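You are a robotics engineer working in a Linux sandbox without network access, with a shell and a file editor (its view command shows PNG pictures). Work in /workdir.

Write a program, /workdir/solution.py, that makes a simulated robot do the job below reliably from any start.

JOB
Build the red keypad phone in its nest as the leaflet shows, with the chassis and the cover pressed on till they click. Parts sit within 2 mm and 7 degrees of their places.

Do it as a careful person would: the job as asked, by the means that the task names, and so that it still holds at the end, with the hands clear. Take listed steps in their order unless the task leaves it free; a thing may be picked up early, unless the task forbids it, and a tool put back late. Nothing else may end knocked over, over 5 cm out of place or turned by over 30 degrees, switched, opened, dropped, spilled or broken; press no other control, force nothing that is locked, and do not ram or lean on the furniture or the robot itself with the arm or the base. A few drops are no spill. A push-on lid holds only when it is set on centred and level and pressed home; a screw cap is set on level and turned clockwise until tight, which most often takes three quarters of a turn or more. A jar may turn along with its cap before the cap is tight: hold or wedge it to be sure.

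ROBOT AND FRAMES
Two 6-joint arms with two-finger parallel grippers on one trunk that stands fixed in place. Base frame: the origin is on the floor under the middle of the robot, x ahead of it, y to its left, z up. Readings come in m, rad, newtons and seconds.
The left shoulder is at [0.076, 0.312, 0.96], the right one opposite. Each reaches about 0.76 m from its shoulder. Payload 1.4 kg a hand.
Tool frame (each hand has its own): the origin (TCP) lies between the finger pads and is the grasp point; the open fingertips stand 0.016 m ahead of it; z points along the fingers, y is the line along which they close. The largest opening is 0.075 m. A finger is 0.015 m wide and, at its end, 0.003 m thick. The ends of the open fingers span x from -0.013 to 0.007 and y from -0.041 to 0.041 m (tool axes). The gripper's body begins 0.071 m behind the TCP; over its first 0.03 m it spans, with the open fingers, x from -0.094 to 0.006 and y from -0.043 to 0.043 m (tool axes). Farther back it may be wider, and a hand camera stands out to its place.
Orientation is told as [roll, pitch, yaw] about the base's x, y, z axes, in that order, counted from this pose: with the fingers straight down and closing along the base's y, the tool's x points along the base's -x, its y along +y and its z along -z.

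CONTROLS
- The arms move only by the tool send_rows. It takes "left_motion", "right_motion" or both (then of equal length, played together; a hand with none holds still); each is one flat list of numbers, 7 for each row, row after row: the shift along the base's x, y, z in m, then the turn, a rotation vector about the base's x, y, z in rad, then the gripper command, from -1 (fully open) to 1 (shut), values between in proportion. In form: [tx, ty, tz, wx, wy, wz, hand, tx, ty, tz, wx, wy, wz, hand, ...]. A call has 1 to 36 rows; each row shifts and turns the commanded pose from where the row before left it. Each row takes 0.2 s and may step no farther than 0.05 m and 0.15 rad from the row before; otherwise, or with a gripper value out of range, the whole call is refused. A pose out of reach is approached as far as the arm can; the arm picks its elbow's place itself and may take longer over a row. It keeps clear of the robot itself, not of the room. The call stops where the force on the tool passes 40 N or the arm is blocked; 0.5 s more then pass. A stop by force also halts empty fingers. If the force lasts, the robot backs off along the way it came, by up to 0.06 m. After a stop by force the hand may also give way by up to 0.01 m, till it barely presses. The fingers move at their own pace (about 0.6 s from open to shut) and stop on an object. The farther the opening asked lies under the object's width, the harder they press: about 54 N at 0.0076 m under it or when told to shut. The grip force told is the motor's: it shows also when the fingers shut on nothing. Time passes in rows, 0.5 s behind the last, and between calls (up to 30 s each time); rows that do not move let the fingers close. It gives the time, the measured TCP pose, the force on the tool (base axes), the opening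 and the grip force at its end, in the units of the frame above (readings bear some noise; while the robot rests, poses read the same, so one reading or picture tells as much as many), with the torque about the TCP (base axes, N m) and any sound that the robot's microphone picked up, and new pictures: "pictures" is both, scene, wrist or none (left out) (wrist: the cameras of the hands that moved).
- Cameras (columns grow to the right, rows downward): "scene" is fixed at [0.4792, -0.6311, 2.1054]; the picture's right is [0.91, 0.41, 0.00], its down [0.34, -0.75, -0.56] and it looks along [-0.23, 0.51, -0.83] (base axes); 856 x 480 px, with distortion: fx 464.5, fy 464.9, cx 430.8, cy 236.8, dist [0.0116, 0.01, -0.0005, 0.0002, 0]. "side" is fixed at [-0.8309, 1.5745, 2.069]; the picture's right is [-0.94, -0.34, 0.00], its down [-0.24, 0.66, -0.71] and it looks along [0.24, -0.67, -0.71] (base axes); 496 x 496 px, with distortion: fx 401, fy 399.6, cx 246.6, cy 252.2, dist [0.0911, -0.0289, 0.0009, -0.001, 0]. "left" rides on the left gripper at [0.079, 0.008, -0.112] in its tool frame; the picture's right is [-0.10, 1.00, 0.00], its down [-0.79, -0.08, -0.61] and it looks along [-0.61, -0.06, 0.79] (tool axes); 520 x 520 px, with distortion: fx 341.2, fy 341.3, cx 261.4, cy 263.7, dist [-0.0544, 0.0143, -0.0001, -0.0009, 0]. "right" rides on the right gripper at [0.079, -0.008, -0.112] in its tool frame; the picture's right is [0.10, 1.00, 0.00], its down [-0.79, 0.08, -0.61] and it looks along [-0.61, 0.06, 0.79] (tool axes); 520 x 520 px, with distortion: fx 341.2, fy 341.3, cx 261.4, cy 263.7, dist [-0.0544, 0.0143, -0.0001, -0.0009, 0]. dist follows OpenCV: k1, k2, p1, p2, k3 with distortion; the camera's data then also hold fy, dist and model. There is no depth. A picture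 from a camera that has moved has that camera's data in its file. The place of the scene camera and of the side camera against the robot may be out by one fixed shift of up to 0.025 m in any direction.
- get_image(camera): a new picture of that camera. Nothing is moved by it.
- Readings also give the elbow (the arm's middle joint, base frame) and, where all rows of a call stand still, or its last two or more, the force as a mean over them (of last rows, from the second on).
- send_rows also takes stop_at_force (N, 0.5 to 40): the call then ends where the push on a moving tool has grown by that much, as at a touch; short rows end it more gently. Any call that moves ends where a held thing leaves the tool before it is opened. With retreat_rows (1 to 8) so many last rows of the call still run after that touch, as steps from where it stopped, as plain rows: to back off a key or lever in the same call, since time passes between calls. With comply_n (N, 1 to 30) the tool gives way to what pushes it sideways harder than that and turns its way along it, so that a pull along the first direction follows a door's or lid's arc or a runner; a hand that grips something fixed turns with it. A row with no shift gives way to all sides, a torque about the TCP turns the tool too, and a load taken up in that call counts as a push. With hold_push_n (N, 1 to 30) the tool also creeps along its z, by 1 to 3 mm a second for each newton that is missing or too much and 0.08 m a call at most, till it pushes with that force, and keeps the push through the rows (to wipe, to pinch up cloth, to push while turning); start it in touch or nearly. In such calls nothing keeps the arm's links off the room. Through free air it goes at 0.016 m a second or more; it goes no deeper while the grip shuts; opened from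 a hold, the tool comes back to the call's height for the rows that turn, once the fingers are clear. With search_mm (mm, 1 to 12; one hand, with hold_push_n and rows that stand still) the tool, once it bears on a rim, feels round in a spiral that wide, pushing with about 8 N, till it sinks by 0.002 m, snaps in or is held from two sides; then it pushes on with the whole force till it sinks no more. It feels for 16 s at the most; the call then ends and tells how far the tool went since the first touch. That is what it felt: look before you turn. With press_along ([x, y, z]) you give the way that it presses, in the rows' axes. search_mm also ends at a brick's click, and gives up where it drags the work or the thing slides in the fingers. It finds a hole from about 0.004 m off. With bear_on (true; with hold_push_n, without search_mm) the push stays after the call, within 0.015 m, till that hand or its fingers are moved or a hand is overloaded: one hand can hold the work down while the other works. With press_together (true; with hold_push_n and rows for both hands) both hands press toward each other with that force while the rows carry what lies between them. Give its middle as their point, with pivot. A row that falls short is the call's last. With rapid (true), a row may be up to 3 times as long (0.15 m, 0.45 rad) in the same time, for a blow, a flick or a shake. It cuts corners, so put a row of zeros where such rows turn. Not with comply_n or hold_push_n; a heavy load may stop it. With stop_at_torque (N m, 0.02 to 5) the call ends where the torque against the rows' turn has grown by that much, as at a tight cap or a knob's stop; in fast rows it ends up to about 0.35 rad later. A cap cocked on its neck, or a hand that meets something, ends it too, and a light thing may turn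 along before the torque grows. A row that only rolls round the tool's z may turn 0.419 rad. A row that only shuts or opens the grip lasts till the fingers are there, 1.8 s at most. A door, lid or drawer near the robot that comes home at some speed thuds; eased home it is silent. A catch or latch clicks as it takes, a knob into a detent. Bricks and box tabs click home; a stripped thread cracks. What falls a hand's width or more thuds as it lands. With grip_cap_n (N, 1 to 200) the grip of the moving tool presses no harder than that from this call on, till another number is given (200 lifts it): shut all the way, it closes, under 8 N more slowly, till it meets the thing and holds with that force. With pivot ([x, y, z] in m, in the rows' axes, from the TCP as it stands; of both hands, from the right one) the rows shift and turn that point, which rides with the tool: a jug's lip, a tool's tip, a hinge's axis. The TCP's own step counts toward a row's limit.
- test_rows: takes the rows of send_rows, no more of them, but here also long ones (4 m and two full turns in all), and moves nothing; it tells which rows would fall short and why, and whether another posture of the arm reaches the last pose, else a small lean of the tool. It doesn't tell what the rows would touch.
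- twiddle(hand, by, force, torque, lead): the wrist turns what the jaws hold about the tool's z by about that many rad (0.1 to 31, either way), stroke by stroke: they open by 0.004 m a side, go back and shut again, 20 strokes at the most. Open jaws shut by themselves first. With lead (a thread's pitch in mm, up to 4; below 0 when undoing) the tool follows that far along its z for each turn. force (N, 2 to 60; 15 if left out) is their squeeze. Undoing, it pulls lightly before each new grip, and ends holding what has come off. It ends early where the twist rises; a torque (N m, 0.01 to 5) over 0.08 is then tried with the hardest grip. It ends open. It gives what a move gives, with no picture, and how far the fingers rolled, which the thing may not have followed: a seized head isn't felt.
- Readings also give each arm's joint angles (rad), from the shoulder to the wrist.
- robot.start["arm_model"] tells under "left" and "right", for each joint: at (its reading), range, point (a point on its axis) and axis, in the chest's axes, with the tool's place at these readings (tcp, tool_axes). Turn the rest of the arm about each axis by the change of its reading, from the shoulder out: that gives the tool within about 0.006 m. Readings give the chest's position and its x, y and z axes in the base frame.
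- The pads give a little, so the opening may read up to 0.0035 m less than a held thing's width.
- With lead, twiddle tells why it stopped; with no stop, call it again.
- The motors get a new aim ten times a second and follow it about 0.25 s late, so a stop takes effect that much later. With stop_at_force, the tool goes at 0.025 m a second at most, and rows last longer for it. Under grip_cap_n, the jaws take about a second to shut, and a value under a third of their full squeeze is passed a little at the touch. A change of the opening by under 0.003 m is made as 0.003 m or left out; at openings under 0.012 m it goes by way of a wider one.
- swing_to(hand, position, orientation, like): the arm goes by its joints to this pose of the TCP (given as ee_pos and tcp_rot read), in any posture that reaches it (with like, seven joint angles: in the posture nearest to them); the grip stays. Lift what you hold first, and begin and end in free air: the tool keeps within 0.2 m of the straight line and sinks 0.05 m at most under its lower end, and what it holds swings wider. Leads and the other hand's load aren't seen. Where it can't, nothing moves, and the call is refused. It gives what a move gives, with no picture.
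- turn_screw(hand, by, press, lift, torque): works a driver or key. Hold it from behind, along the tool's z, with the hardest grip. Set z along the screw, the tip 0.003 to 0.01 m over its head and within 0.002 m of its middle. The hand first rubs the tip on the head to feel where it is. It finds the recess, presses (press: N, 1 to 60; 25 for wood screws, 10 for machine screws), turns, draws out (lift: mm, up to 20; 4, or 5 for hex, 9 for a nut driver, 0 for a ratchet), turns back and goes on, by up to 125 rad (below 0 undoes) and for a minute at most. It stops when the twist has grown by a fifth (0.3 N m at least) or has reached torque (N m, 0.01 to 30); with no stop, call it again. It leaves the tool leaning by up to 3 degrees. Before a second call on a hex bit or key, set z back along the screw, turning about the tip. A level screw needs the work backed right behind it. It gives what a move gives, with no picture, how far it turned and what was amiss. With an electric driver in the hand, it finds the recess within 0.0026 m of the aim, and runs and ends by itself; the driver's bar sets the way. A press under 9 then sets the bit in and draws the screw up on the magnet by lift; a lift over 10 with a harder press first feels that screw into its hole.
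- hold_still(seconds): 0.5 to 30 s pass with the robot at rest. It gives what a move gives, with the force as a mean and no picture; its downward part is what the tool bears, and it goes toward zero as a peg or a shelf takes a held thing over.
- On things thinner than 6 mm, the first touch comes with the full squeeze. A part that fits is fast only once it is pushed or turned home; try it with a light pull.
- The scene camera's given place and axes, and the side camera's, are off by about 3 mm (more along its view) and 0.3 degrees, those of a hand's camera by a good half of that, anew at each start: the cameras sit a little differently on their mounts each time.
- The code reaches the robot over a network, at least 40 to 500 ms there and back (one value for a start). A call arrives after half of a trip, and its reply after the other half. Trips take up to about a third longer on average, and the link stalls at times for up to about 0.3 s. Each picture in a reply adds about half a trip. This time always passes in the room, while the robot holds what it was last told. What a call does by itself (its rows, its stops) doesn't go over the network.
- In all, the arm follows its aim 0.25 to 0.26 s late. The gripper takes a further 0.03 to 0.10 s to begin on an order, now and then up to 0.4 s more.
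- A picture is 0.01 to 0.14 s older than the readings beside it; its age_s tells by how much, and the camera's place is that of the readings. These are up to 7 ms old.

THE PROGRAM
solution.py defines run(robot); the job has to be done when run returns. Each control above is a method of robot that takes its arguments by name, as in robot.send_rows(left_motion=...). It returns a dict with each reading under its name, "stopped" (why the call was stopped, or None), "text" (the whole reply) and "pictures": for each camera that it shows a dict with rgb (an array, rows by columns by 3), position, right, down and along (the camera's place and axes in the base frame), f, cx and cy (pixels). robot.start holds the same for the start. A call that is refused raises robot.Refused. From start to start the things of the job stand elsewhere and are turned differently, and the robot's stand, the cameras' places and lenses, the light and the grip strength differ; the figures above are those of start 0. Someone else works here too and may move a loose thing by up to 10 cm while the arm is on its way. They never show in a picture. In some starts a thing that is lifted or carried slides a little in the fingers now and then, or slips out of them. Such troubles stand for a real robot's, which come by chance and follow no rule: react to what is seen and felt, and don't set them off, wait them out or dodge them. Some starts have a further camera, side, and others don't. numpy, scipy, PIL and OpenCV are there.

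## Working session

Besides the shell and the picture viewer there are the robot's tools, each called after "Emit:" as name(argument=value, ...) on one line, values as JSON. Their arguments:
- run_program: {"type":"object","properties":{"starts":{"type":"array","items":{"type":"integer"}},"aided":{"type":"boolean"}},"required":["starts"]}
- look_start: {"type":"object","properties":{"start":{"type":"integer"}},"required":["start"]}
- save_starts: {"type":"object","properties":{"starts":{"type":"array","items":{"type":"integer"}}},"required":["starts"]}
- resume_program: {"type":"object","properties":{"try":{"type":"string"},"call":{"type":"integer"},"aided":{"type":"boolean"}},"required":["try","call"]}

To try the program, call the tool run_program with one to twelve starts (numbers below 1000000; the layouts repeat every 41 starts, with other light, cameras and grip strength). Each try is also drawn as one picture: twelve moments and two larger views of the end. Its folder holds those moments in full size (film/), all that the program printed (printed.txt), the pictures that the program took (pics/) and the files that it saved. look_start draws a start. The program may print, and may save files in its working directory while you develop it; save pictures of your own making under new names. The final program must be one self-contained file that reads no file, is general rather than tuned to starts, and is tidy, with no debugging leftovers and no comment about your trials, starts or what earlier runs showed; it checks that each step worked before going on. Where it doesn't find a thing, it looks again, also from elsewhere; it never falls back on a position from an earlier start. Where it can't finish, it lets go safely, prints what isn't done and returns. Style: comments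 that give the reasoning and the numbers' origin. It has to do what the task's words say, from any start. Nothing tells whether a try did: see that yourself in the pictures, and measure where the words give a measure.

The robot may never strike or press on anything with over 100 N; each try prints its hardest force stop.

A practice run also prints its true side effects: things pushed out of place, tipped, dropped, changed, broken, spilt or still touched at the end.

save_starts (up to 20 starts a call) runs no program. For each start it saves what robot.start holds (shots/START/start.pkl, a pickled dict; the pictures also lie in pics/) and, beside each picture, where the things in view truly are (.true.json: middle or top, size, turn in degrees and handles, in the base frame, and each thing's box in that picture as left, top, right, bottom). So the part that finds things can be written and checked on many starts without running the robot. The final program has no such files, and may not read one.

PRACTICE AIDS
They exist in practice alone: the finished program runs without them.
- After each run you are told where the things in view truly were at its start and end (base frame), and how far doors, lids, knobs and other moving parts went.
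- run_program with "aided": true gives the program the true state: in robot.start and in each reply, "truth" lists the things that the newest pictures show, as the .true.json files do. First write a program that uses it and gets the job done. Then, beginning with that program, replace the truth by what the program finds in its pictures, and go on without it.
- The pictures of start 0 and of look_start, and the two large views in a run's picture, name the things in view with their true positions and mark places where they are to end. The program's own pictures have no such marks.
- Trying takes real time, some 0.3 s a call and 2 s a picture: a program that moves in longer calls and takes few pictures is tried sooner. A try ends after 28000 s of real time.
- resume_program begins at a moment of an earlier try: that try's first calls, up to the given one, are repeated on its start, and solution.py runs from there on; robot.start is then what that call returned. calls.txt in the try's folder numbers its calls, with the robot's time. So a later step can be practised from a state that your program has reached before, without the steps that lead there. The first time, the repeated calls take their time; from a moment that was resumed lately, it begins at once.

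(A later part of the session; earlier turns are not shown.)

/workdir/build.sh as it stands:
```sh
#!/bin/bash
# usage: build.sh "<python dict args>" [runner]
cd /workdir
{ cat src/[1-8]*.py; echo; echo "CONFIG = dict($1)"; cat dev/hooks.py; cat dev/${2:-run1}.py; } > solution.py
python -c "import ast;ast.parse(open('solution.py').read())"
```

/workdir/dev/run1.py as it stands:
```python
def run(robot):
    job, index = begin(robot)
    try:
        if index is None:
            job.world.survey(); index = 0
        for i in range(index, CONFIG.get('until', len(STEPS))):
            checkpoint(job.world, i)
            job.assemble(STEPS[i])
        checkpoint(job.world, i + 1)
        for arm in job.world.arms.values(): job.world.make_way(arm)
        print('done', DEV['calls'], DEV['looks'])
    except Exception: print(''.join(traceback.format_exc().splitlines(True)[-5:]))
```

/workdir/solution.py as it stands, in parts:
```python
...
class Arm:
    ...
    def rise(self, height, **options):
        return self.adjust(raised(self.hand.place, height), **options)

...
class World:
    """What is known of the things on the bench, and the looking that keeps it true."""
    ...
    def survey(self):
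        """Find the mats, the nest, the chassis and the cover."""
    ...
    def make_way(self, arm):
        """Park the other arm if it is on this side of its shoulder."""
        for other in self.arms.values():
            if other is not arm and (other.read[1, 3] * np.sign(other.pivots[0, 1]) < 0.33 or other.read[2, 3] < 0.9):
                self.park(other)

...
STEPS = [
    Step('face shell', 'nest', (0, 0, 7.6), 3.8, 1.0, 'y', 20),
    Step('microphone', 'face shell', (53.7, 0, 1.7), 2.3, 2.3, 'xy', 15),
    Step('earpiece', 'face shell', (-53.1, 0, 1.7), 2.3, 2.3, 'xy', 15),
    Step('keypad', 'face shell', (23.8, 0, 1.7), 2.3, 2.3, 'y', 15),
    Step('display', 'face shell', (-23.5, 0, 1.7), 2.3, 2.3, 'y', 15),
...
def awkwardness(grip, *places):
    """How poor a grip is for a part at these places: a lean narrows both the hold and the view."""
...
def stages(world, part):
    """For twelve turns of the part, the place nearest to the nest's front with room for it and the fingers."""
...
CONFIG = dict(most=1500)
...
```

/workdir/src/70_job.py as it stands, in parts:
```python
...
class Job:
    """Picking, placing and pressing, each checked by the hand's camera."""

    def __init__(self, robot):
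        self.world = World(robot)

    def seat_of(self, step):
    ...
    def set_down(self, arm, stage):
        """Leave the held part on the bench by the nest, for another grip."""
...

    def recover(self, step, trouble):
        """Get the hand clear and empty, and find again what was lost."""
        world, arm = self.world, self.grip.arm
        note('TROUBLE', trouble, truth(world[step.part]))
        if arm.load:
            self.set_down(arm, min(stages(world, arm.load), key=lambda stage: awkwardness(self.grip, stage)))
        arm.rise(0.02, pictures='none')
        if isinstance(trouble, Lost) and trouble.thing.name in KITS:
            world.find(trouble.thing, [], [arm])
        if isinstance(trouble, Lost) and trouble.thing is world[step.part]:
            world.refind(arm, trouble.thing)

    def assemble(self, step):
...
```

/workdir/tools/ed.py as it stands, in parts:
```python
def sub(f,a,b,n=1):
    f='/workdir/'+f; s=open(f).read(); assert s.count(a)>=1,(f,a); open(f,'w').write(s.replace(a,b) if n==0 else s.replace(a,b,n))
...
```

```bash
cd /workdir && cat src/60_plan.py src/10_geom.py src/20_shapes.py src/25_models.py
```

```text
# ---------------------------------------------------------------- planning

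Step = namedtuple('Step', 'part host seat wall tip across squeeze')
# The leaflet's steps in order. seat: the part's place in its host (mm). wall: how high the walls
# or pins that guide it stand over the seat. tip: the fingertips' height over its underside, chosen
# to clear these walls. across: the axes along which the fingers have room beside it. squeeze: in N.
STEPS = [
    Step('face shell', 'nest', (0, 0, 7.6), 3.8, 1.0, 'y', 20),
    Step('microphone', 'face shell', (53.7, 0, 1.7), 2.3, 2.3, 'xy', 15),
    Step('earpiece', 'face shell', (-53.1, 0, 1.7), 2.3, 2.3, 'xy', 15),
    Step('keypad', 'face shell', (23.8, 0, 1.7), 2.3, 2.3, 'y', 15),
    Step('display', 'face shell', (-23.5, 0, 1.7), 2.3, 2.3, 'y', 15),
    Step('main board', 'face shell', (0, 0, 6.3), 3, -1.6, 'y', 15),
    Step('chassis', 'face shell', (0, 0, 4.5), 4, 2.0, 'y', 25),
    Step('vibration motor', 'chassis', (-17.8, 0, 7.05), 3, 2.6, 'y', 15),
    Step('torch lamp', 'chassis', (-50.8, 15.6, 7.05), 3, 2.8, 'xy', 15),
    Step('camera', 'chassis', (-50.8, -8, 7.05), 3, 2.8, 'x', 15),
    Step('aerial', 'chassis', (53.4, 0, 7.05), 3, 2.8, 'xy', 15),
    Step('loudspeaker', 'chassis', (-33, 0, 7.05), 3, 2.8, 'y', 15),
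    Step('test card', 'chassis', (-2.7, 0, 10.55), 1.5, -2.5, 'xy', 14),
    Step('small battery', 'chassis', (28, 0, 7.05), 3, 2.8, 'y', 20),
    Step('battery cover', 'chassis', (0, 0, 9.2), 3, 2.0, 'y', 25),
]
CLICKING = ('chassis', 'battery cover')
LEANS = (0, 5, -5, 10, -10, 15, 20, -20, 25, 30, 35, 40)
FETCH_TIP = 1.8                         # mm, as tip above, for a grip that only brings a part to the bench
DETOUR_COST = 1.5                       # as much as a lean of 18 degrees
Grip = namedtuple('Grip', 'arm hold width yaw lean')


def hold_on(shape, yaw, lean, tip):
    """The hand's frame in a part's frame, with the fingers' patch of contact at the part's middle."""
    x, z = (values.ravel() for values in np.meshgrid(np.arange(-20, 6.1, 0.2), np.arange(FINGER_END, 0, -0.2)))
    # The inner face of a finger: a straight front edge, a flat end and a slanting back edge.
    face = np.c_[x, 0 * x, z][x > -6.3 - 0.73 * (FINGER_END - z)] * MM
    axes = tool_axes(yaw, lean)
    face = face @ axes.T
    lift = tip - face[:, 2].min()
    touching = (face[:, 2] + lift >= 0) & (face[:, 2] + lift <= shape.high[0, 2])
    return pose(axes, [*-face[touching, :2].mean(0), lift])


def grips_on(shape, arms, across, tip):
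    """All the ways to hold a part; at yaw 0 the fingers close along its y."""
    return [Grip(arm, hold_on(shape, yaw * DEG, lean * DEG, tip * MM), shape.size[int(yaw % 180 == 0)], yaw, lean)
            for lean in LEANS for yaw in (0, 90, 180, 270) for arm in arms
            if 'xy'[yaw % 180 == 0] in across and shape.size[int(yaw % 180 == 0)] < FULL_OPENING - 0.01]


def awkwardness(grip, *places):
    """How poor a grip is for a part at these places: a lean narrows both the hold and the view."""
    room = 1
    for place in places:
        end = place @ grip.hold
        room = min(room, grip.arm.room(end))
        if room < 0.07 or grip.arm.room(raised(end, TRAVEL_Z + 0.005 - end[2, 3]), 0.4) < 0.07:
            return np.inf
    return (grip.lean / 15) ** 2 + 0.1 / room


def ranked(grips, *places):
    """The grips that reach all the places, as (cost, grip), best first."""
    costs = [(awkwardness(grip, *places), grip) for grip in grips]
    return sorted((entry for entry in costs if entry[0] < np.inf), key=lambda entry: entry[0])


def allowed(world, grip, *places):
    world.make_way(grip.arm)
    return grip.arm.clears_body(*[place @ grip.hold for place in places])


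def crowding(world, part, grip):
    """How high (mm) over the part's underside the ground is where the open fingers must go."""
    along, across = np.meshgrid(np.linspace(-7, 7, 6) * MM, grip.width / 2 + np.linspace(1, 8, 5) * MM)
    spots = np.c_[np.tile(along.ravel(), 2), np.r_[across.ravel(), -across.ravel()], np.zeros(2 * along.size)]
    spots = apply(part.frame @ flat_pose(0, 0, 0, grip.yaw * DEG), spots)
    others = [thing for thing in world.known if thing is not part]
    return (heights(others, spots) - spots[:, 2]).max() / MM


def stages(world, part):
    """For twelve turns of the part, the place nearest to the nest's front with room for it and the fingers."""
    length, width = sorted(part.shape.size[:2])[::-1]
    spine = np.linspace(-0.5, 0.5, 5)[:, None] * (length - width) * np.eye(3)[part.shape.size[:2].argmax()]
    spots = np.stack(np.meshgrid(np.arange(0.25, 0.55, 0.01), np.arange(-0.4, 0.4, 0.01), BENCH_Z), -1).reshape(-1, 3)
    spots = spots[np.linalg.norm(spots - world['nest'].frame[:3, 3] + [0.07, 0, 0], axis=1).argsort()]
    for yaw in np.arange(12) * 30 * DEG:
        points = spots[:, None] + apply(flat_pose(0, 0, 0, yaw), spine)
        clear = np.ones(len(spots), bool)
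        for thing in world.known:
            if thing is not part:
                beyond = np.abs(apply(inverse(thing.frame), points)[..., :2]) - thing.shape.size[:2] / 2
                clear &= np.linalg.norm(np.maximum(beyond, 0), axis=2).min(1) > width / 2 + 0.02
        if clear.any():
            yield flat_pose(*spots[clear.argmax()], yaw)


def detours(world, part, fitting, seat):
    """The ways (cost, grip, stage, later grip) of bringing a part to its seat by way of the bench."""
    fetching = sorted(((0.15 * cost + max(0, crowding(world, part, grip)), grip) for cost, grip
                       in ranked(grips_on(part.shape, world.arms.values(), 'xy', FETCH_TIP), part.frame)), key=lambda entry: entry[0])[:8]
    for stage in stages(world, part):
        way = np.linalg.norm((stage - seat)[:2, 3])
        for later_cost, later in ranked(fitting[:4], stage, seat)[:2]:
            for cost, grip in fetching:
                yield DETOUR_COST + cost + 0.15 * awkwardness(grip, stage) + later_cost + 2 * way, grip, stage, later


def plan(world, step, seat, failed):
    """The grip for the part where it lies, and where to put it down for a better one (None: straight to its seat).

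    failed lists the grips (side, yaw, lean) that have been tried in vain at this place.
    """
    def price(option):
        return option[0] + 2 * failed.count(name_of(option[1]))

    def options():
        part = world[step.part]
        fitting = [grip for _, grip in ranked(grips_on(part.shape, world.arms.values(), step.across, step.tip), seat)]
        direct = [(cost, grip, None, None) for cost, grip in ranked(fitting, part.frame, seat)]
        # What is thin can't be taken up from the bench again, and it tips less when held by its ends.
        if step.tip < 0:
            yield from sorted(direct, key=lambda option: price(option) + 3 * bool(option[1].yaw % 180))
            return
        # A small part that has fallen goes by the bench in any case: there it lies flat and at a known height.
        if not is_large(part) and part.doubt[2] > 0.5 * MM:
            direct = []
        yield from sorted((option for option in direct if price(option) < DETOUR_COST), key=price)
        yield from sorted(direct + list(detours(world, part, fitting, seat)), key=price)[:40]

    lying = world[step.part].frame
    for cost, grip, stage, later in options():
        if cost < np.inf and (allowed(world, grip, lying, seat) if stage is None
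                              else allowed(world, grip, lying, stage) and allowed(world, later, stage, seat)):
            return grip, stage
    raise Trouble(f'no hand reaches the {step.part}')


def name_of(grip):
    return grip.arm.side, grip.yaw, grip.lean
from collections import namedtuple
from contextlib import suppress

import cv2
import numpy as np
from scipy.optimize import linprog
from scipy.spatial.transform import Rotation

MM = 0.001
DEG = np.pi / 180
UNITS = np.repeat([MM, DEG], 3)


# ---------------------------------------------------------------- geometry

def turn(vector):
    return Rotation.from_rotvec(vector).as_matrix()


def turn_of(matrix):
    return Rotation.from_matrix(matrix).as_rotvec()


def pose(rotation, position):
    frame = np.eye(4)
    frame[:3, :3], frame[:3, 3] = rotation, position
    return frame


def flat_pose(x, y, z, yaw=0.0):
    return pose(turn([0, 0, yaw]), [x, y, z])


def inverse(frame):
    return pose(frame[:3, :3].T, -frame[:3, :3].T @ frame[:3, 3])


def apply(frame, points):
    return np.asarray(points) @ frame[:3, :3].T + frame[:3, 3]


def nudged(frame, step):
    """The frame after a shift step[:3] and a turn step[3:] in its own axes."""
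    return frame @ pose(turn(step[3:]), step[:3])


def step_between(start, end):
    """The step for which nudged(start, step) is end."""
    relative = inverse(start) @ end
    return np.r_[relative[:3, 3], turn_of(relative[:3, :3])]


def yaw_of(frame):
    return np.arctan2(frame[1, 0], frame[0, 0])


def wrapped(angle):
    return (angle + np.pi) % (2 * np.pi) - np.pi


def nearest_turn(matrix):
    left, _, right = np.linalg.svd(matrix)
    return left @ right

# ------------------------------------------------------------------ shapes

BENCH_Z = 0.740
BENCH, BLUE, NAVY, TEAL = (195, 180, 145), (75, 170, 210), (55, 85, 165), (45, 120, 115)
RED, ORANGE, YELLOW, GREEN = (185, 55, 50), (230, 135, 45), (235, 195, 55), (45, 125, 65)
WHITE, STEEL, PLATE, GREY = (228, 228, 218), (195, 192, 185), (165, 165, 165), (140, 142, 150)
SMOKE, SLATE, BLACK = (70, 65, 65), (60, 60, 60), (40, 40, 42)
GOLD, BRASS, LENS = (215, 170, 70), (165, 125, 40), (36, 33, 68)
SIDE_SHADE = 0.6


def slab(length, width, z0, z1, colour, at=(0, 0), radius=0.0, wall=np.inf, trust=1.0):
    """An upright block; with a wall it is open at the top, like a tray."""
    x, y = at
    return dict(low=(x - length / 2, y - width / 2, z0), high=(x + length / 2, y + width / 2, z1),
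                colour=colour, radius=radius, wall=wall, trust=trust)


def patch(length, width, z, colour, at=(0, 0), radius=0.0, trust=1.0):
    return slab(length, width, z, z + 0.02, colour, at, radius, trust=trust)


def disc(diameter, z, colour, at=(0, 0), trust=1.0):
    return patch(diameter, diameter, z, colour, at, diameter / 2, trust)


def ridge(length, width, z, at):
    """The thin wall round a pocket, which shows as a dark line."""
    return patch(length, width, z, None, at, trust=0.6)


class Shape:
    """Upright blocks with rounded corners, and points along their upper and lower rims."""

    def __init__(self, *blocks):
        self.low, self.high, self.radius, self.wall = (np.array([b[key] for b in blocks], float) * MM
                                                       for key in ('low', 'high', 'radius', 'wall'))
        self.colour = np.array([b['colour'] for b in blocks if b['colour'] is not None], float)
        self.middle = (self.low + self.high)[:, :2] / 2
        self.straight = (self.high - self.low)[:, :2] / 2 - self.radius[:, None]
        self.size = self.high.max(0) - self.low.min(0)
        rows = []
        for number, entry in enumerate(blocks):
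            low, high = self.low[number, 2], self.high[number, 2]
            # A lower rim lies in its own shadow and is the less sure one.
            rims = [(high, 1.0)] + [(low, 0.4)] * int(high - low > 0.6 * MM)
            for height, trust in rims * (entry['trust'] > 0):
                for spot, along, spacing in self.rim(number):
                    rows.append([*spot, height, *along, 0, spacing, trust * entry['trust'], number])
        rows = np.array(rows)
        self.points, self.along, self.spacing, self.trust = rows[:, :3], rows[:, 3:6], rows[:, 6], rows[:, 7]
        self.block = rows[:, 8].astype(int)
        self.lines = self.block >= len(self.colour)
        self.lot = (np.arange(len(rows)) * 0.618034) % 1

    def rim(self, number):
        middle, straight, radius = self.middle[number], self.straight[number], self.radius[number]
        spacing = np.clip((straight.max() + radius) / 12, 0.7 * MM, 4 * MM)
        for quarter in range(4):
            out = np.round([np.cos(quarter * np.pi / 2), np.sin(quarter * np.pi / 2)])
            along = np.array([-out[1], out[0]])
            half = straight @ np.abs(along) - (0.6 * MM if radius == 0 else 0)
            count = int(2 * half / spacing + 0.7)
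            for share in (np.arange(count) + 0.5) / max(count, 1):
                yield middle + out * (straight + radius) + along * half * (2 * share - 1), along, spacing
            count = int(radius * np.pi / 2 / spacing + 0.3)
            for angle in (np.arange(count) + 0.5) / max(count, 1) * np.pi / 2:
                ray = out * np.cos(angle) + along * np.sin(angle)
                yield middle + (out + along) * straight + ray * radius, (-ray[1], ray[0]), spacing


FINGER_PIECES = [
    [(5.4, 0, 15.1), (-6.3, 0, 15.1), (6.3, 2.5, 15.6), (-6.3, 2.5, 15.1), (6.4, 7.4, -12.2), (6.4, 0, -12.2),
     (-26.2, 0, -12.2)],
    [(6.4, 7.4, -12.2), (6.4, 0, -12.2), (-26.2, 0, -12.2), (6.8, 25.5, -57), (6.8, 0, -57), (-58, 0, -57),
     (-20, 27, -57)]]
FINGER_OUTLINE = [(5.39, 0, 15.09), (-6.28, 0, 15.08), (-35.6, 0, -25), (6.26, 2.51, 15.56), (6.35, 7.35, -12.16),
                  (6.74, 20.63, -45)]
BODY_BELOW = 0.29


def finger_points(points, side, opening):
    points = np.array(points, float) * MM
    points[:, 1] = side * (points[:, 1] + opening / 2)
    return points



# The parts as measured in close pictures, in mm. A part's x runs from the earpiece end of the
# phone to its microphone end, and its origin is the middle of its underside.
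SHAPES = {
    'nest': Shape(slab(163.1, 91.5, 0, 7.85, PLATE, trust=0), patch(163.1, 91.5, 7.9, PLATE, trust=0.5),
                  patch(9.05, 51.9, 9.1, YELLOW, (-75.45, 0)),
                  *[slab(24.85, 4.75, 8.1, 11.5, BLACK, (x * 54.83, y * 30)) for x in (-1, 1) for y in (-1, 1)],
                  *[slab(4.45, 16.45, 8.1, 11.5, BLACK, (x * 65, y * 19.7)) for x in (-1, 1) for y in (-1, 1)]),
    'face shell': Shape(slab(124.2, 54.2, 0, 4.1, RED, radius=8, wall=1.5),
                        patch(34.8, 33.8, 2.1, SMOKE, (-23.45, 0), 1), patch(2.9, 11.8, 2.1, SMOKE, (-53.4, 0), 1.4),
                        *[patch(6.5, 11.6, 2.1, SMOKE, (7.45 + 8.2 * row, y), 1.2)
                          for row in range(5) for y in (-13, 0, 13)]),
    'earpiece': Shape(slab(9.8, 18, 0.6, 4.5, BLACK), patch(7.85, 15.3, 5.15, STEEL),
                      *[patch(2, 2.3, 5.3, GOLD, (0, y)) for y in (-5, 5)]),
    'microphone': Shape(slab(9, 12.9, 1.1, 4.85, ORANGE), disc(5.8, 5.25, STEEL)),
    'display': Shape(slab(42, 39.9, 0, 5.05, STEEL, trust=0), patch(42, 39.9, 5.1, STEEL),
                     patch(15.7, 18, 5.35, ORANGE, (13.3, 0)), patch(3.1, 14, 5.4, BLACK, (6.9, 0))),
    'keypad': Shape(slab(44, 42, 0, 4.55, WHITE, trust=0), patch(44, 42, 4.6, WHITE), patch(2.9, 24, 5.1, GREEN, (-20, 0)),
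                    *[disc(3.05, 5, GREY, (7.95 * row + 0.4, y)) for row in range(-2, 3) for y in (-13, 0, 13)]),
    'main board': Shape(slab(116.2, 47.3, 0.3, 1.25, GREEN), patch(32, 30, 3.2, STEEL, (-26, 0)),
                        patch(18, 21, 3.2, STEEL, (17, -6.5)), patch(7.7, 8.6, 2.95, STEEL, (54.1, 0))),
    'chassis': Shape(slab(124, 54, 0, 7.1, GREY, radius=8), slab(17.4, 27.6, 7.1, 11, SLATE, (-2.7, 0)),
                     slab(17.5, 27.7, 11, 11.9, STEEL, (-2.7, 0), wall=0.9),
                     *[patch(1.7, 2.7, 11.5, GOLD, (x, y)) for x in (-5.3, -2.7, -0.1) for y in (-4, 4)],
                     *[patch(3.3, 2.1, 7.45, GOLD, (10.7, y)) for y in (-4, 0, 4)],
                     ridge(13.45, 11, 7.65, (-50.8, 15.6)), ridge(15.4, 14.8, 7.65, (-50.8, -8.2)),
                     ridge(17.3, 26, 7.65, (-33.1, 0)), ridge(12, 17.9, 7.65, (-18.3, 0)),
                     ridge(40.3, 46.1, 7.65, (28, 0)), ridge(10.4, 32, 7.65, (53.4, 0))),
    'vibration motor': Shape(slab(8.9, 16.1, 2.6, 4.2, BRASS), slab(8.9, 16.1, 0.7, 2.6, GREEN),
                             patch(5.2, 12.6, 4.45, PLATE, radius=1)),
    'torch lamp': Shape(slab(11, 9.1, 0.3, 5.45, WHITE), disc(4.2, 5.9, YELLOW)),
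    'camera': Shape(slab(13, 13, 0.4, 4.85, SLATE), disc(5.7, 5.4, LENS, trust=0.6)),
    'aerial': Shape(slab(6.8, 29.9, 0.4, 5.8, ORANGE)),
    'loudspeaker': Shape(slab(14.6, 23.6, 0.5, 5.7, NAVY), patch(9.7, 19, 6.2, SLATE, radius=3.5)),
    'test card': Shape(slab(15.2, 24.85, 0.3, 0.8, TEAL), patch(15.2, 16.75, 0.85, YELLOW, (0, -4.05))),
    'small battery': Shape(slab(38.1, 44.1, 0.5, 5.75, BLACK), patch(7.3, 40.4, 6.1, YELLOW, (-13.55, 0))),
    'battery cover': Shape(slab(124, 54, 0, 8.1, RED, radius=8), disc(6.8, 9.1, WHITE, (-50.6, 15.55)),
                           disc(9.2, 9.5, SMOKE, (-50.8, -8.2))),
}

# Each mat is a kit tray: its parts lie on risers at these spots, about 10 mm over the bench.
RISER_TOP = {'left mat': 10, 'right mat': 10.3}
KITS = {'left mat': {'face shell': (0, -108.1), 'main board': (0, -22.2), 'display': (-42.1, 56),
                     'keypad': (42.1, 56), 'earpiece': (-42.1, 122.1), 'microphone': (42.1, 122.1)},
        'right mat': {'small battery': (-56, 51.9), 'aerial': (6.1, 51.9), 'loudspeaker': (58.1, 51.9),
                      'camera': (-66.1, 120), 'torch lamp': (-22, 120), 'vibration motor': (22.1, 120),
                      'test card': (66.2, 120)}}
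# A riser is about 0.8 times as long and as wide as its part.
SHAPES.update({mat: Shape(slab(190, 300, 0, 3, BLUE, radius=8),
                          *[slab(*SHAPES[name].size[:2] * 0.8 / MM, 3, RISER_TOP[mat], BLUE, spot, trust=0)
                            for name, spot in kit.items()]) for mat, kit in KITS.items()})
```

```bash
cd /workdir && cat >> src/70_job.py <<'EOF'

    def withdraw(self):
        """Leave nothing in the fingers, and take both hands away from the work."""
        world = self.world
        for arm in world.arms.values():
            with suppress(Trouble):
                self.unload(arm)
        for arm in world.arms.values():
            with suppress(Trouble):
                world.make_way(arm)
EOF
PYTHONPATH=tools python - <<'EOF'
from ed import *
sub('src/70_job.py', """        if arm.load:
            self.set_down(arm, min(stages(world, arm.load), key=lambda stage: awkwardness(self.grip, stage)))
        arm.rise(0.02, pictures='none')
""", """        self.unload(arm)
        arm.rise(0.02, pictures='none')
""")
sub('src/70_job.py', """    def recover(self, step, trouble):""", """    def unload(self, arm):
        if arm.load:
            self.set_down(arm, min(stages(self.world, arm.load), key=lambda stage: awkwardness(self.grip, stage)))

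    def recover(self, step, trouble):""")
sub('src/70_job.py', """    def __init__(self, robot):
        self.world = World(robot)
""", """    def __init__(self, robot):
        self.world, self.grip = World(robot), None
""")
EOF
cat > src/90_run.py <<'EOF'


def run(robot):
    job, to_do = Job(robot), list(STEPS)
    try:
        job.world.survey()
        while to_do:
            job.assemble(to_do[0])
            del to_do[0]
        print('The phone is built; the chassis and the cover have clicked home.')
    except (Trouble, Stuck, robot.Refused) as reason:
        print(f'Not finished, as {reason}. Not fitted: {", ".join(step.part for step in to_do)}.')
    with suppress(robot.Refused):
        job.withdraw()
EOF
cat > src/00_head.py <<'EOF'
"""Build the red keypad phone in its nest.

The arms are soft and their readings are millimetres and degrees out, while the parts have some
0.6 mm of play. So all places come from the hands' cameras: the edges of block models of the parts
are fitted to each picture, which tells where the hand is against the mat or the nest, how the part
lies in the fingers, and afterwards whether it lies flat in its seat.
"""
EOF
cat > final.sh <<'EOF'
#!/bin/bash
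# builds the final solution.py: sources without the logging lines
cd /workdir
cat src/00_head.py src/[1-9]*.py | grep -v -E '^\s*(note|record)\(' > solution.py
python -c "import ast;ast.parse(open('solution.py').read())" && ! grep -n -E '\b(truth|CONFIG|record)\b|[^._]note\(' solution.py | grep -v 'def note'
EOF
chmod +x final.sh; cat tools/ed.py; cat tools/lg.sh; ./final.sh; wc solution.py; python -m pyflakes solution.py 2>&1 | head
sed -i 's/for arm in job.world.arms.values(): job.world.make_way(arm)/job.withdraw()/' dev/run1.py
./build.sh "most=1600"
```

```text
def sub(f,a,b,n=1):
    f='/workdir/'+f; s=open(f).read(); assert s.count(a)>=1,(f,a); open(f,'w').write(s.replace(a,b) if n==0 else s.replace(a,b,n))
def cut(f,a,b,new):
    f='/workdir/'+f; s=open(f).read(); i=s.index(a); j=s.index(b,i) if b else len(s); open(f,'w').write(s[:i]+new+s[j:])
#!/bin/bash
# lg.sh RUN [from-step [to-step]]: compact log
f=$(ls -d /workdir/runs/$1*|head -1)/log.txt
sed -n "/=== step ${2:-0} /,/=== step ${3:-99} /p" $f | sed -E 's/ +/ /g; s/\[ /[/g; s/^\[([0-9]+)\|([0-9]+)\|[0-9]+\]/\1|\2/; s/-0\.0\b/0/g; s/([ [(])0\.0\b/\10/g; s/([ [(-])0\./\1./g' | cut -c1-${W:-170}
 1746 11712 91909 solution.py
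python3.13: No module named pyflakes
```

```bash
cd /workdir && cat src/30_vision.py src/35_find.py
```

```text
# ------------------------------------------------------------------ seeing

SURE = (0, 0, 0, 0, 0, 0)


def tints(rgb):
    """Colours as log ratios of red and blue to green, which shade leaves alone, and log brightness."""
    logs = np.log(np.asarray(rgb, np.float32) + 12)
    return np.stack([logs[..., 0] - logs[..., 1], logs[..., 2] - logs[..., 1], logs.mean(-1)], -1)


def hues(rgb):
    """Tints with the brightness played down: a shadow can reverse its step at an edge, but not the hue's."""
    return tints(rgb) * np.float32([1, 1, 0.4])


class Thing:
    """A rigid thing: its shape, and its place in the frame of its host.

    The host is what carries it (a mat, the nest, the chassis, a hand), or None for what lies
    on the bench. Pictures may move the place away from the expected one as far as the doubt
    allows: the standard deviations of three shifts (mm) and three turns (degrees), in its own axes.
    """

    def __init__(self, name, shape, place, doubt=SURE, host=None):
        self.name, self.shape = name, shape
        self.put(place, doubt, host)

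    def put(self, place, doubt, host=None):
        self.place, self.expected, self.host = place, place, host
        self.doubt = np.array(doubt, float) * [MM, MM, MM, DEG, DEG, DEG]

    def lay(self, frame, doubt, host=None):
        """The same for a place in the base frame."""
        self.put(inverse(host.frame) @ frame if host else frame, doubt, host)

    def chain(self):
        return [self] + (self.host.chain() if self.host else [])

    @property
    def frame(self):
        return self.host.frame @ self.place if self.host else self.place


class View:
    """One picture of a hand's camera; the camera is a Thing riding on the hand."""

    def __init__(self, picture, camera, opening):
        self.camera, self.opening, self.cast = camera, opening, np.zeros(3)
        self.rgb = picture['rgb']
        self.size = np.array(self.rgb.shape[1::-1])
        self.focal = np.array([picture['f'], picture.get('fy', picture['f'])])
        self.centre = np.array([picture['cx'], picture['cy']])
        self.dist = np.array(picture.get('dist', np.zeros(5)), float)
        self.smooth = cv2.GaussianBlur(self.rgb.astype(np.float32), (0, 0), 0.6)
        self.free = self.free_of_hand()
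        # How much darker a pixel is than its surroundings, scaled to compare with the step at an edge.
        light = np.log(self.smooth.mean(2) + 12)
        self.darkness = 250 * (cv2.GaussianBlur(light, (0, 0), 2.5) - cv2.GaussianBlur(light, (0, 0), 0.9))

    def pin(self, thing):
        """Keep this view where it is against a thing, whatever the hand does next."""
        self.camera = Thing('eye', None, inverse(thing.frame) @ self.camera.frame, SURE, thing)
        return self

    def pixels(self, points):
        """Where points, given in the camera's axes, show in the picture."""
        depth = np.maximum(points[..., 2], 1e-3)
        x, y = np.clip(points[..., 0] / depth, -2, 2), np.clip(points[..., 1] / depth, -2, 2)
        k1, k2, p1, p2, k3 = self.dist
        r2 = x * x + y * y
        gain = 1 + r2 * (k1 + r2 * (k2 + r2 * k3))
        bent = np.stack([x * gain + 2 * p1 * x * y + p2 * (r2 + 2 * x * x),
                         y * gain + p1 * (r2 + 2 * y * y) + 2 * p2 * x * y], -1)
        return bent * self.focal + self.centre

    def project(self, points):
        return self.pixels(apply(inverse(self.camera.frame), points))

    def free_of_hand(self, margin=3):
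        """Mask of the pixels that neither fingers nor gripper body hide."""
        hidden = np.zeros(self.rgb.shape[:2], np.uint8)
        for side in (-1, 1):
            for piece in FINGER_PIECES:
                corners = finger_points(piece, side, self.opening)
                outline = self.pixels(apply(inverse(self.camera.place), corners))
                cv2.fillConvexPoly(hidden, cv2.convexHull(np.round(outline).astype(np.int32)), 1)
        hidden[int(self.centre[1] + BODY_BELOW * self.focal[1]):] = 1
        hidden[[0, -1]] = hidden[:, [0, -1]] = 1
        return cv2.dilate(hidden, np.ones((2 * margin + 1,) * 2, np.uint8)) == 0

    def shows(self, pixels):
        index = np.clip(np.round(pixels), 0, self.size - 1).astype(int)
        return self.free[index[..., 1], index[..., 0]]

    def colours(self, pixels):
        grid = pixels.astype(np.float32)
        return cv2.remap(self.smooth, grid[..., 0], grid[..., 1], cv2.INTER_CUBIC,
                         borderMode=cv2.BORDER_REPLICATE)


def cast(things, origin, rays):
    """Trace rays through the things' blocks: (length, colour, thing index) of the first hits."""
    length = np.where(rays[:, 2] < 0, (BENCH_Z - origin[2]) / np.minimum(rays[:, 2], -1e-6), 1e3)
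    colour = np.tile(np.array(BENCH, float), (len(rays), 1))
    owner = np.full(len(rays), -1)
    for number, thing in enumerate(things):
        shape, back = thing.shape, inverse(thing.frame)
        start = apply(back, origin)
        local = rays @ back[:3, :3].T
        rate = 1 / np.where(np.abs(local) < 1e-9, 1e-9, local)
        a, b = (shape.low.min(0) - start) * rate, (shape.high.max(0) - start) * rate
        near = np.nonzero(np.minimum(a, b).max(1) <= np.maximum(a, b).min(1))[0]
        if not len(near):
            continue
        low, high, middle, straight, radius, wall = (values[:len(shape.colour)] for values in (
            shape.low, shape.high, shape.middle, shape.straight, shape.radius, shape.wall))
        a, b = (low - start) * rate[near, None], (high - start) * rate[near, None]
        entries = np.minimum(a, b)
        entry, leave = entries.max(2), np.maximum(a, b).min(2)
        on_top = entries[..., 2] == entry
        # How far inside the rounded outline the ray is, on entering and on leaving a block.
        inside = []
        for way in (entry, leave):
            beyond = np.abs(start[:2] + way[..., None] * local[near, None, :2] - middle) - straight
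            outside = np.maximum(beyond, 0)
            inside.append(radius - np.hypot(outside[..., 0], outside[..., 1]) - np.minimum(beyond.max(2), 0))
        hits = (entry <= leave) & (entry > 0) & (np.maximum(*inside) > -1e-7)
        hollow = inside[0] > wall
        on_top = np.where(hollow, inside[1] > 1e-6, on_top)
        entry = np.where(hits, np.where(hollow, leave, entry), np.inf)
        block, rows = entry.argmin(1), np.arange(len(near))
        first = entry[rows, block] < length[near]
        rows, block, near = rows[first], block[first], near[first]
        length[near], owner[near] = entry[rows, block], number
        colour[near] = shape.colour[block] * np.where(on_top[rows, block], 1, SIDE_SHADE)[:, None]
    return length, colour, owner


class Edges:
    """The points of the things' edges that a view should show, with the colour step at each."""

    def __init__(self, view, things, tracked=None):
        self.view, self.things = view, things
        camera = view.camera.frame
        found = []
        for number, thing in enumerate(things):
            if tracked is not None and thing not in tracked:
                continue
            shape, to_camera = thing.shape, inverse(camera) @ thing.frame
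            points = apply(to_camera, shape.points)
            pixels = view.pixels(points)
            along = view.pixels(apply(to_camera, shape.points + shape.along * shape.spacing[:, None])) - pixels
            spacing = np.linalg.norm(along, axis=1) + 1e-9
            # About one point in 3.5 px: closer ones would only repeat each other.
            keep = (points[:, 2] > 0.03) & view.shows(pixels) & (shape.lot < spacing / (3.5 if shape.size[0] > 0.03 else 1.5))
            normal = along[keep, ::-1] / spacing[keep, None] * [-1, 1]
            found.append((np.full(keep.sum(), number), np.nonzero(keep)[0], points[keep], normal, shape.lines[keep]))
        owner, index, points, normal, lines = (np.concatenate(column) for column in zip(*found))
        across = np.array([-2.2, -0.7, 0.7, 2.2])
        rays = np.repeat((points / points[:, 2:])[:, None], 4, 1)
        rays[..., :2] += normal[:, None] * across[:, None] / view.focal
        depth, colour, hit = cast(things, camera[:3, 3], rays.reshape(-1, 3) @ camera[:3, :3].T)
        depth, colour, hit = depth.reshape(-1, 4), colour.reshape(-1, 4, 3), hit.reshape(-1, 4)
        steps = np.diff(hues(colour), axis=1)
        # The three steps' strengths, in brightness or in hue, on the scale of the colour values.
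        sizes = np.maximum(np.linalg.norm(np.diff(colour, axis=1), axis=2), 300 * np.linalg.norm(steps[..., :2], axis=2))
        strength, beside = sizes[:, 1], sizes[:, [0, 2]].max(1)
        seen = (hit[:, 1:3] == owner[:, None]).any(1) & (depth[:, 1:3].min(1) > points[:, 2] - 1.5 * MM)
        # A second edge right beside this one would pull it off its place.
        keep = seen & np.where(lines, sizes.max(1) < 45, (strength > 45) & (beside < 0.6 * strength))
        strength[lines] = 120
        self.owner, self.index, self.normal = owner[keep], index[keep], normal[keep]
        self.lines = lines[keep]
        self.step = steps[keep, 1] / (np.linalg.norm(steps[keep, 1], axis=1, keepdims=True) + 1e-9)
        self.trust = np.minimum(strength[keep] / 120, 1) / (1 + 3 * beside[keep] / strength[keep])
        self.local = np.zeros((len(self.owner), 3))
        for number in np.unique(self.owner):
            mine = self.owner == number
            self.local[mine] = things[number].shape.points[self.index[mine]]
            self.trust[mine] *= things[number].shape.trust[self.index[mine]]

    def in_camera(self):
        points, back = np.zeros_like(self.local), inverse(self.view.camera.frame)
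        for number in np.unique(self.owner):
            mine = self.owner == number
            points[mine] = apply(back @ self.things[number].frame, self.local[mine])
        return points

    def search(self, reach):
        """Find each edge in the picture, up to reach pixels to either side."""
        pixels = self.view.pixels(self.in_camera())
        across = np.arange(-reach - 1, reach + 1.01, 0.5)
        line = pixels[:, None] + self.normal[:, None] * across[:, None]
        sideways = (self.normal[:, ::-1] * [1, -1])[:, None]
        profile = sum(self.view.colours(line + sideways * shift) for shift in (-1, 0, 1)) / 3
        size = np.linalg.norm(profile[:, 2:] - profile[:, :-2], axis=2)
        hue = hues(np.maximum(profile, 0))
        slope = cv2.blur(hue[:, 2:] - hue[:, :-2], (3, 1))
        match = (slope * self.step[:, None]).sum(2) / (np.linalg.norm(slope, axis=2) + 1e-6)
        score = size * np.clip(0.3 + match, 0, 1)
        if self.lines.any():
            grid = line[self.lines, 1:-1].astype(np.float32)
            score[self.lines] = cv2.remap(self.view.darkness, grid[..., 0], grid[..., 1], cv2.INTER_CUBIC).clip(0)
        middle = score[:, 1:-1]
        peaks = (middle >= score[:, :-2]) & (middle > score[:, 2:]) & self.view.shows(line[:, 2:-2])
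        ranked = np.sqrt(middle) * peaks * np.exp(-0.5 * (across[2:-2] / reach) ** 2)
        best, rows = ranked.argmax(1) + 1, np.arange(len(pixels))
        before, peak, after = score[rows, best - 1], score[rows, best], score[rows, best + 1]
        fine = np.clip(0.25 * (before - after) / np.minimum(before - 2 * peak + after, -1e-6), -0.5, 0.5)
        self.found = pixels + self.normal * (across[best + 1] + fine)[:, None]
        self.weight = self.trust * (ranked.max(1) > 0) * np.clip((peak - 4) / 16, 0, 1)

    def misses(self):
        return ((self.view.pixels(self.in_camera()) - self.found) * self.normal).sum(1)

    def slopes(self, free):
        """How each miss changes with a step of each of the free things."""
        camera, points = self.view.camera, self.in_camera()
        push = np.c_[self.normal * self.view.focal, np.zeros(len(points))] / points[:, 2:]
        push[:, 2] = -(push[:, :2] * points[:, :2]).sum(1) / points[:, 2]
        columns = []
        for thing in free:
            moved = np.array([thing in other.chain() for other in self.things], float)[self.owner]
            moved -= thing in camera.chain()
            to_thing = inverse(thing.frame) @ camera.frame
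            local_push = push @ to_thing[:3, :3].T * moved[:, None]
            columns += [local_push, np.cross(apply(to_thing, points), local_push)]
        return np.hstack(columns)

    def agreement(self, thing=None, within=1.0):
        """(share, number) of the expected edge points that the picture has where they should be."""
        mine = np.ones(len(self.owner), bool) if thing is None else self.owner == self.things.index(thing)
        good = (np.abs(self.misses()) < within) & (self.weight > 0.25 * self.trust) & mine
        return self.trust[good].sum() / max(self.trust[mine].sum(), 1e-6), int(good.sum())


def fit_views(views, things, free, reaches, tracked=None, blur=1.0):
    """Move the free things, within their doubt, till the edges lie on those of the pictures.

    Neighbouring points err together, so each counts as if it were good to blur pixels only.
    """
    firmness = np.concatenate([1 / np.maximum(thing.doubt, 1e-7) ** 2 for thing in free])
    for number, reach in enumerate(reaches):
        if number == 0 or reaches[number - 1] > 3:
            found = [edges for edges in (Edges(view, things, tracked) for view in views) if len(edges.owner) >= 8]
        if not found:
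            break
        for edges in found:
            edges.search(reach)
        for scale in (reach / 2, reach / 3, reach / 4):
            misses, slopes, weight = (np.concatenate(column) for column in zip(
                *[(edges.misses(), edges.slopes(free), edges.weight) for edges in found]))
            weight = weight / (1 + (misses / scale) ** 2) ** 2 / (blur * max(1, reach / 3)) ** 2
            off = np.concatenate([step_between(thing.expected, thing.place) for thing in free])
            normal = slopes.T @ (slopes * weight[:, None]) + np.diag(firmness)
            steps = -np.linalg.solve(normal, slopes.T @ (weight * misses) + firmness * off)
            for thing, step in zip(free, steps.reshape(-1, 6)):
                thing.place = nudged(thing.place, step)
    return found


def fit(view, things, free, reaches, tracked=None):
    """The same for one picture: its edges, or None if it should show too few."""
    found = fit_views([view], things, free, reaches, tracked)
    return found[0] if found else None


def likeness(edges, points, pick, blur):
    """How well the picture bears out the picked edge points, for each set of places in the camera's axes."""
    view = edges.view
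    blurred = cv2.GaussianBlur(hues(view.smooth), (0, 0), blur)
    slope = np.dstack([cv2.Sobel(blurred, -1, 1, 0), cv2.Sobel(blurred, -1, 0, 1)]) / 8
    slope *= view.free[..., None] / (np.linalg.norm(slope, axis=2, keepdims=True) + 0.035 / blur)
    dark = cv2.GaussianBlur(view.darkness.clip(0), (0, 0), 0.7 * blur)
    slope = np.dstack([slope, view.free * dark / (dark + 10)])
    wanted = np.c_[(edges.normal[pick, :, None] * edges.step[pick, None]).reshape(-1, 6), edges.lines[pick]]
    wanted = wanted.astype(np.float32)
    scores = []
    for batch in np.array_split(points, 1 + len(points) // 500):
        index = np.clip(np.round(view.pixels(batch)), 0, view.size - 1).astype(int)
        scores.append(np.maximum(np.einsum('tpc,pc->tp', slope[index[..., 1], index[..., 0]], wanted), 0).mean(1))
    return np.concatenate(scores)


def strongest(edges, count):
    """A spread of the most trusted edge points."""
    return np.argsort(-edges.trust * (1 + np.cos(np.arange(len(edges.trust)) * 2.4)))[:count]


def camera_turns(view, things, span, tracked=None, count=3):
    """The turns of the camera, up to span about each axis, that best lay the edges on the picture."""
    edges = Edges(view, things, tracked)
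    if len(edges.owner) < 8:
        return []
    pick = strongest(edges, 220)
    # 0.8 degrees are 5 px, the width of the blurred edges; a roll moves them half as far.
    tilts, rolls = (np.arange(-round(span / step), round(span / step) + 1) * step
                    for step in (0.8 * DEG, 1.6 * DEG))
    turns = np.stack(np.meshgrid(tilts, tilts, rolls), -1).reshape(-1, 3)
    scores = likeness(edges, edges.in_camera()[pick].astype(np.float32) @ turn(turns).astype(np.float32), pick, 2.5)
    best = []
    while len(best) < count and scores.max() > 0:
        best.append(turns[scores.argmax()])
        scores[np.linalg.norm((turns - best[-1]) * [1, 1, 0.5], axis=1) < 1.7 * DEG] = 0
    return best


def slide_to_fit(views, things, part):
    """Try the part at all shifts and turns in its own plane, up to three times its doubt, and keep the best."""
    # Steps of about a pixel at the part's rim.
    pace = np.array([0.4 * MM, 0.4 * MM, 0.8 * MM / np.hypot(*part.shape.size[:2])])
    doubt = np.maximum(part.doubt[[0, 1, 5]], pace / 3)
    counts = np.minimum(np.round(3 * doubt / pace), [12, 12, 6])
    steps = np.stack(np.meshgrid(*[np.arange(-count, count + 1) for count in counts]), -1).reshape(-1, 3) * pace
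    scores = np.full(len(steps), 1e-9)
    for view in views:
        edges = Edges(view, things, [part])
        if len(edges.owner) >= 4:
            pick = strongest(edges, 120)
            moved = edges.local[pick] @ turn(steps[:, 2:] * [0, 0, -1]) + (steps * [1, 1, 0])[:, None]
            scores += likeness(edges, apply(inverse(view.camera.frame) @ part.frame, moved).astype(np.float32), pick, 0.7)
    x, y, yaw = steps[(scores * (1 - 0.01 * ((steps / doubt) ** 2).sum(1))).argmax()]
    part.place = part.place @ flat_pose(x, y, 0, yaw)


# ----------------------------------------------------------------- finding

def colour_cast(views):
    """What a camera adds to the tints, judged by the bench, which fills most of a view from above."""
    seen = np.concatenate([tints(view.smooth[view.free][::7]) for view in views]) - tints(BENCH)
    cast_now = np.zeros(3)
    for width in (0.25, 0.15, 0.08):
        cast_now = np.median(seen[np.abs(seen - cast_now)[:, :2].max(1) < width], 0)
    return cast_now


def unlikeness(seen, colour):
    """0 for the same colour, 1 for another one. Glare pales strong colours, shadows darken all."""
    wanted = tints(colour)
    off = seen - wanted
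    spread = 0.09 + 0.3 * np.hypot(wanted[..., 0], wanted[..., 1])
    return 1 - np.exp(-0.5 * ((off[..., :2] ** 2).sum(-1) / spread ** 2 + (off[..., 2] / 0.55) ** 2))


def top_grid(part, count, share=1.0):
    """A grid of points over this share of a part's top, in its own frame."""
    steps = np.linspace(-share / 2, share / 2, count)
    x, y = np.meshgrid(steps * part.shape.size[0], steps * part.shape.size[1])
    return np.c_[x.ravel(), y.ravel(), np.full(count * count, part.shape.high[0, 2])]


def resemblance(view, things, part):
    """How far (0 to 1) the picture has the part's colours rather than those of what is behind it."""
    spots, eye = apply(part.frame, top_grid(part, 15, 0.85)), view.camera.frame[:3, 3]
    _, colours, owner = cast(things, eye, spots - eye)
    behind = hues(cast([thing for thing in things if thing is not part], eye, spots - eye)[1])
    pixels = view.project(spots)
    seen = hues(view.colours(pixels[None]).clip(0))[0] - view.cast * [1, 1, 0.4]
    # 0 at the colour behind, 1 at the part's; a spot counts by how much these two differ.
    step = hues(colours) - behind
    weight = (step ** 2).sum(1) + 1e-9
    share = np.clip(((seen - behind) * step).sum(1) / weight, 0, 1)
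    weight = np.minimum(weight, 0.1) * (owner == things.index(part)) * view.shows(pixels)
    return (share * weight).sum() / (weight.sum() + 0.05)


def heights(things, points):
    """The height of the topmost surface over each point of the bench."""
    above = np.r_[points[:, :2].mean(0), 50]
    rays = np.c_[points[:, :2], np.full(len(points), BENCH_Z)] - above
    return above[2] + rays[:, 2] * cast(things, above, rays)[0]


def rested(things, part, frame):
    """How the part lies when it is let down on the things at this frame's x, y and turn."""
    level = flat_pose(*frame[:2, 3], 0, yaw_of(frame))
    grid = top_grid(part, 15, 0.95) * [1, 1, 0]
    # Its underside is the plane that is lowest at its middle of all those that clear the things.
    z, *slope = linprog([1, 0, 0], -np.c_[np.ones(len(grid)), grid[:, :2]], -heights(things, apply(level, grid)),
                        bounds=[(None, None), (-1, 1), (-1, 1)]).x
    return level @ pose(turn(np.arctan([slope[1], -slope[0], 0])), [0, 0, z])


def sightings(view, group, others, area, cell, count=3):
    """Likely places (score, frame) of group[0], with what it carries, in the area (x0, x1, y0, y1).

    The picture is laid flat on the level of the thing's top, and the thing's colours as seen
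    from above are slid over it at every turn. A cell counts as far as it looks more like the
    thing than like the grounds; a band round the thing counts against it if it looks alike too.
    """
    thing = group[0]
    frame, size = thing.frame, thing.shape.size
    radius = np.hypot(*size[:2]) / 2 + 3 * cell
    half = int(radius / cell)
    xs, ys = (np.arange(low - half * cell, high + half * cell, cell) for low, high in (area[:2], area[2:]))
    level = frame[2, 3] + thing.shape.high[0, 2]
    grid = np.stack(np.broadcast_arrays(xs[:, None], ys, level), -1)
    pixels, eye = view.project(grid), view.camera.frame[:3, 3]
    seen, shown = tints(view.colours(pixels)) - view.cast, view.shows(pixels)
    behind = cast(others, eye, (grid - eye).reshape(-1, 3))[1].reshape(grid.shape)
    grounds = [behind, BENCH] + [BLUE] * bool(others and thing.name not in KITS)
    ground = np.min([unlikeness(seen, colour) for colour in grounds], 0)

    steps = np.arange(-2 * half, 2 * half + 1) * cell / 2
    spots = apply(frame, np.stack(np.broadcast_arrays(steps[:, None], steps, size[2]), -1).reshape(-1, 3))
    above = frame[:3, 3] + [0, 0, 50]
    _, colours, owner = cast(group, above, spots - above)
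    covered = (owner >= 0).reshape(len(steps), -1).astype(np.float32)
    palette, which, amount = np.unique(colours[owner >= 0], axis=0, return_inverse=True, return_counts=True)
    layers = []
    for number, colour in enumerate(palette):
        gain = (ground - unlikeness(seen, colour)) * shown
        if amount[number] >= 8:
            stencil = np.zeros(len(owner), np.float32)
            stencil[np.nonzero(owner >= 0)[0][which.ravel() == number]] = 1
            # The small marks tell which way round the thing lies, so they count the more.
            layers.append((gain, stencil.reshape(covered.shape) * min(3, float(amount.max() / amount[number]) ** 0.5)))
        if number == amount.argmax():
            layers.append((-np.maximum(gain, 0), cv2.dilate(covered, np.ones((9, 9))) - covered))

    turn_step = min(15 * DEG, 1.5 * cell / radius)
    yaws = np.linspace(-np.pi, np.pi, 2 * int(np.pi / turn_step), endpoint=False)
    best, best_yaw = -np.inf, 0
    for yaw in yaws:
        warp = cv2.getRotationMatrix2D((2 * half, 2 * half), yaw / DEG, 1)
        score = sum(cv2.matchTemplate(gain.astype(np.float32), cv2.blur(cv2.warpAffine(stencil, warp, covered.shape),
                                                                        (3, 3))[::2, ::2], cv2.TM_CCORR)
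                    for gain, stencil in layers) / covered.sum() * 4
        best, best_yaw = np.maximum(best, score), np.where(score > best, yaw, best_yaw)
    found = []
    rows, columns = np.indices(best.shape)
    while len(found) < count and best.max() > 0.1:
        row, column = np.unravel_index(best.argmax(), best.shape)
        found.append((best.max(), flat_pose(xs[row + half], ys[column + half], frame[2, 3], best_yaw[row, column])))
        best[np.hypot(rows - row, columns - column) * cell < size[:2].min() / 2 + cell] = 0
    return found


def settle_camera(views):
    """Correct the camera's place on the hand by the outline of the open fingers in these views."""
    view, camera = views[0], views[0].camera
    # The dark fingers stay put while the ground changes, so the brightest picture shows them clean.
    bright = np.max([other.smooth.max(2) for other in views], 0)
    corners = np.array([finger_points(FINGER_OUTLINE, side, view.opening) for side in (-1, 1)])
    spots = [(a, b, share) for a, b, count in ((0, 1, 5), (1, 2, 25), (3, 4, 20), (4, 5, 15), (0, 3, 2))
             for share in np.linspace(0.15, 0.8, count)]
    points = np.concatenate([[side[a] + (side[b] - side[a]) * share for a, b, share in spots] for side in corners])
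    ahead = points + 1e-3 * np.concatenate([[side[b] - side[a] for a, b, _ in spots] for side in corners])
    inner = np.repeat([finger_points([(0, 2, -10)], side, view.opening)[0] for side in (-1, 1)], len(spots), 0)
    given, step = camera.place, np.zeros(6)
    firmness = np.repeat([1 / (1.5 * MM) ** 2, 1 / (0.17 * DEG) ** 2], 3)

    def shown(where, step):
        return view.pixels(apply(inverse(nudged(given, step)), where))

    for reach in (14, 10, 8, 6, 4, 3, 2, 2):
        pixels = shown(points, step)
        normal = (shown(ahead, step) - pixels)[:, ::-1] * [-1, 1]
        normal *= np.sign(((pixels - shown(inner, step)) * normal).sum(1, keepdims=True))
        normal /= np.linalg.norm(normal, axis=1, keepdims=True)
        across = np.arange(-reach, reach + 0.01, 0.25)
        grid = (pixels[:, None] + normal[:, None] * across[:, None]).astype(np.float32)
        profile = cv2.remap(bright, grid[..., 0], grid[..., 1], cv2.INTER_CUBIC)
        rise = np.gradient(profile, axis=1) * (profile < 170)
        peak = np.maximum(rise - 0.7 * rise.max(1, keepdims=True), 0) + 1e-9
        peak *= np.abs(across - across[rise.argmax(1), None]) < 1.5
        misses = -(peak * across).sum(1) / peak.sum(1)
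        weight = 4 * (rise.max(1) > 4) / (1 + (misses / (reach / 8 + 0.1)) ** 2)
        slopes = np.stack([((shown(points, step + 1e-5 * unit) - pixels) * normal).sum(1) / 1e-5 for unit in np.eye(6)], 1)
        step -= np.linalg.solve(slopes.T @ (slopes * weight[:, None]) + np.diag(firmness),
                                slopes.T @ (weight * misses) + firmness * step)
    camera.put(nudged(given, step), SURE, camera.host)
    for other in views:
        other.free = other.free_of_hand()
```

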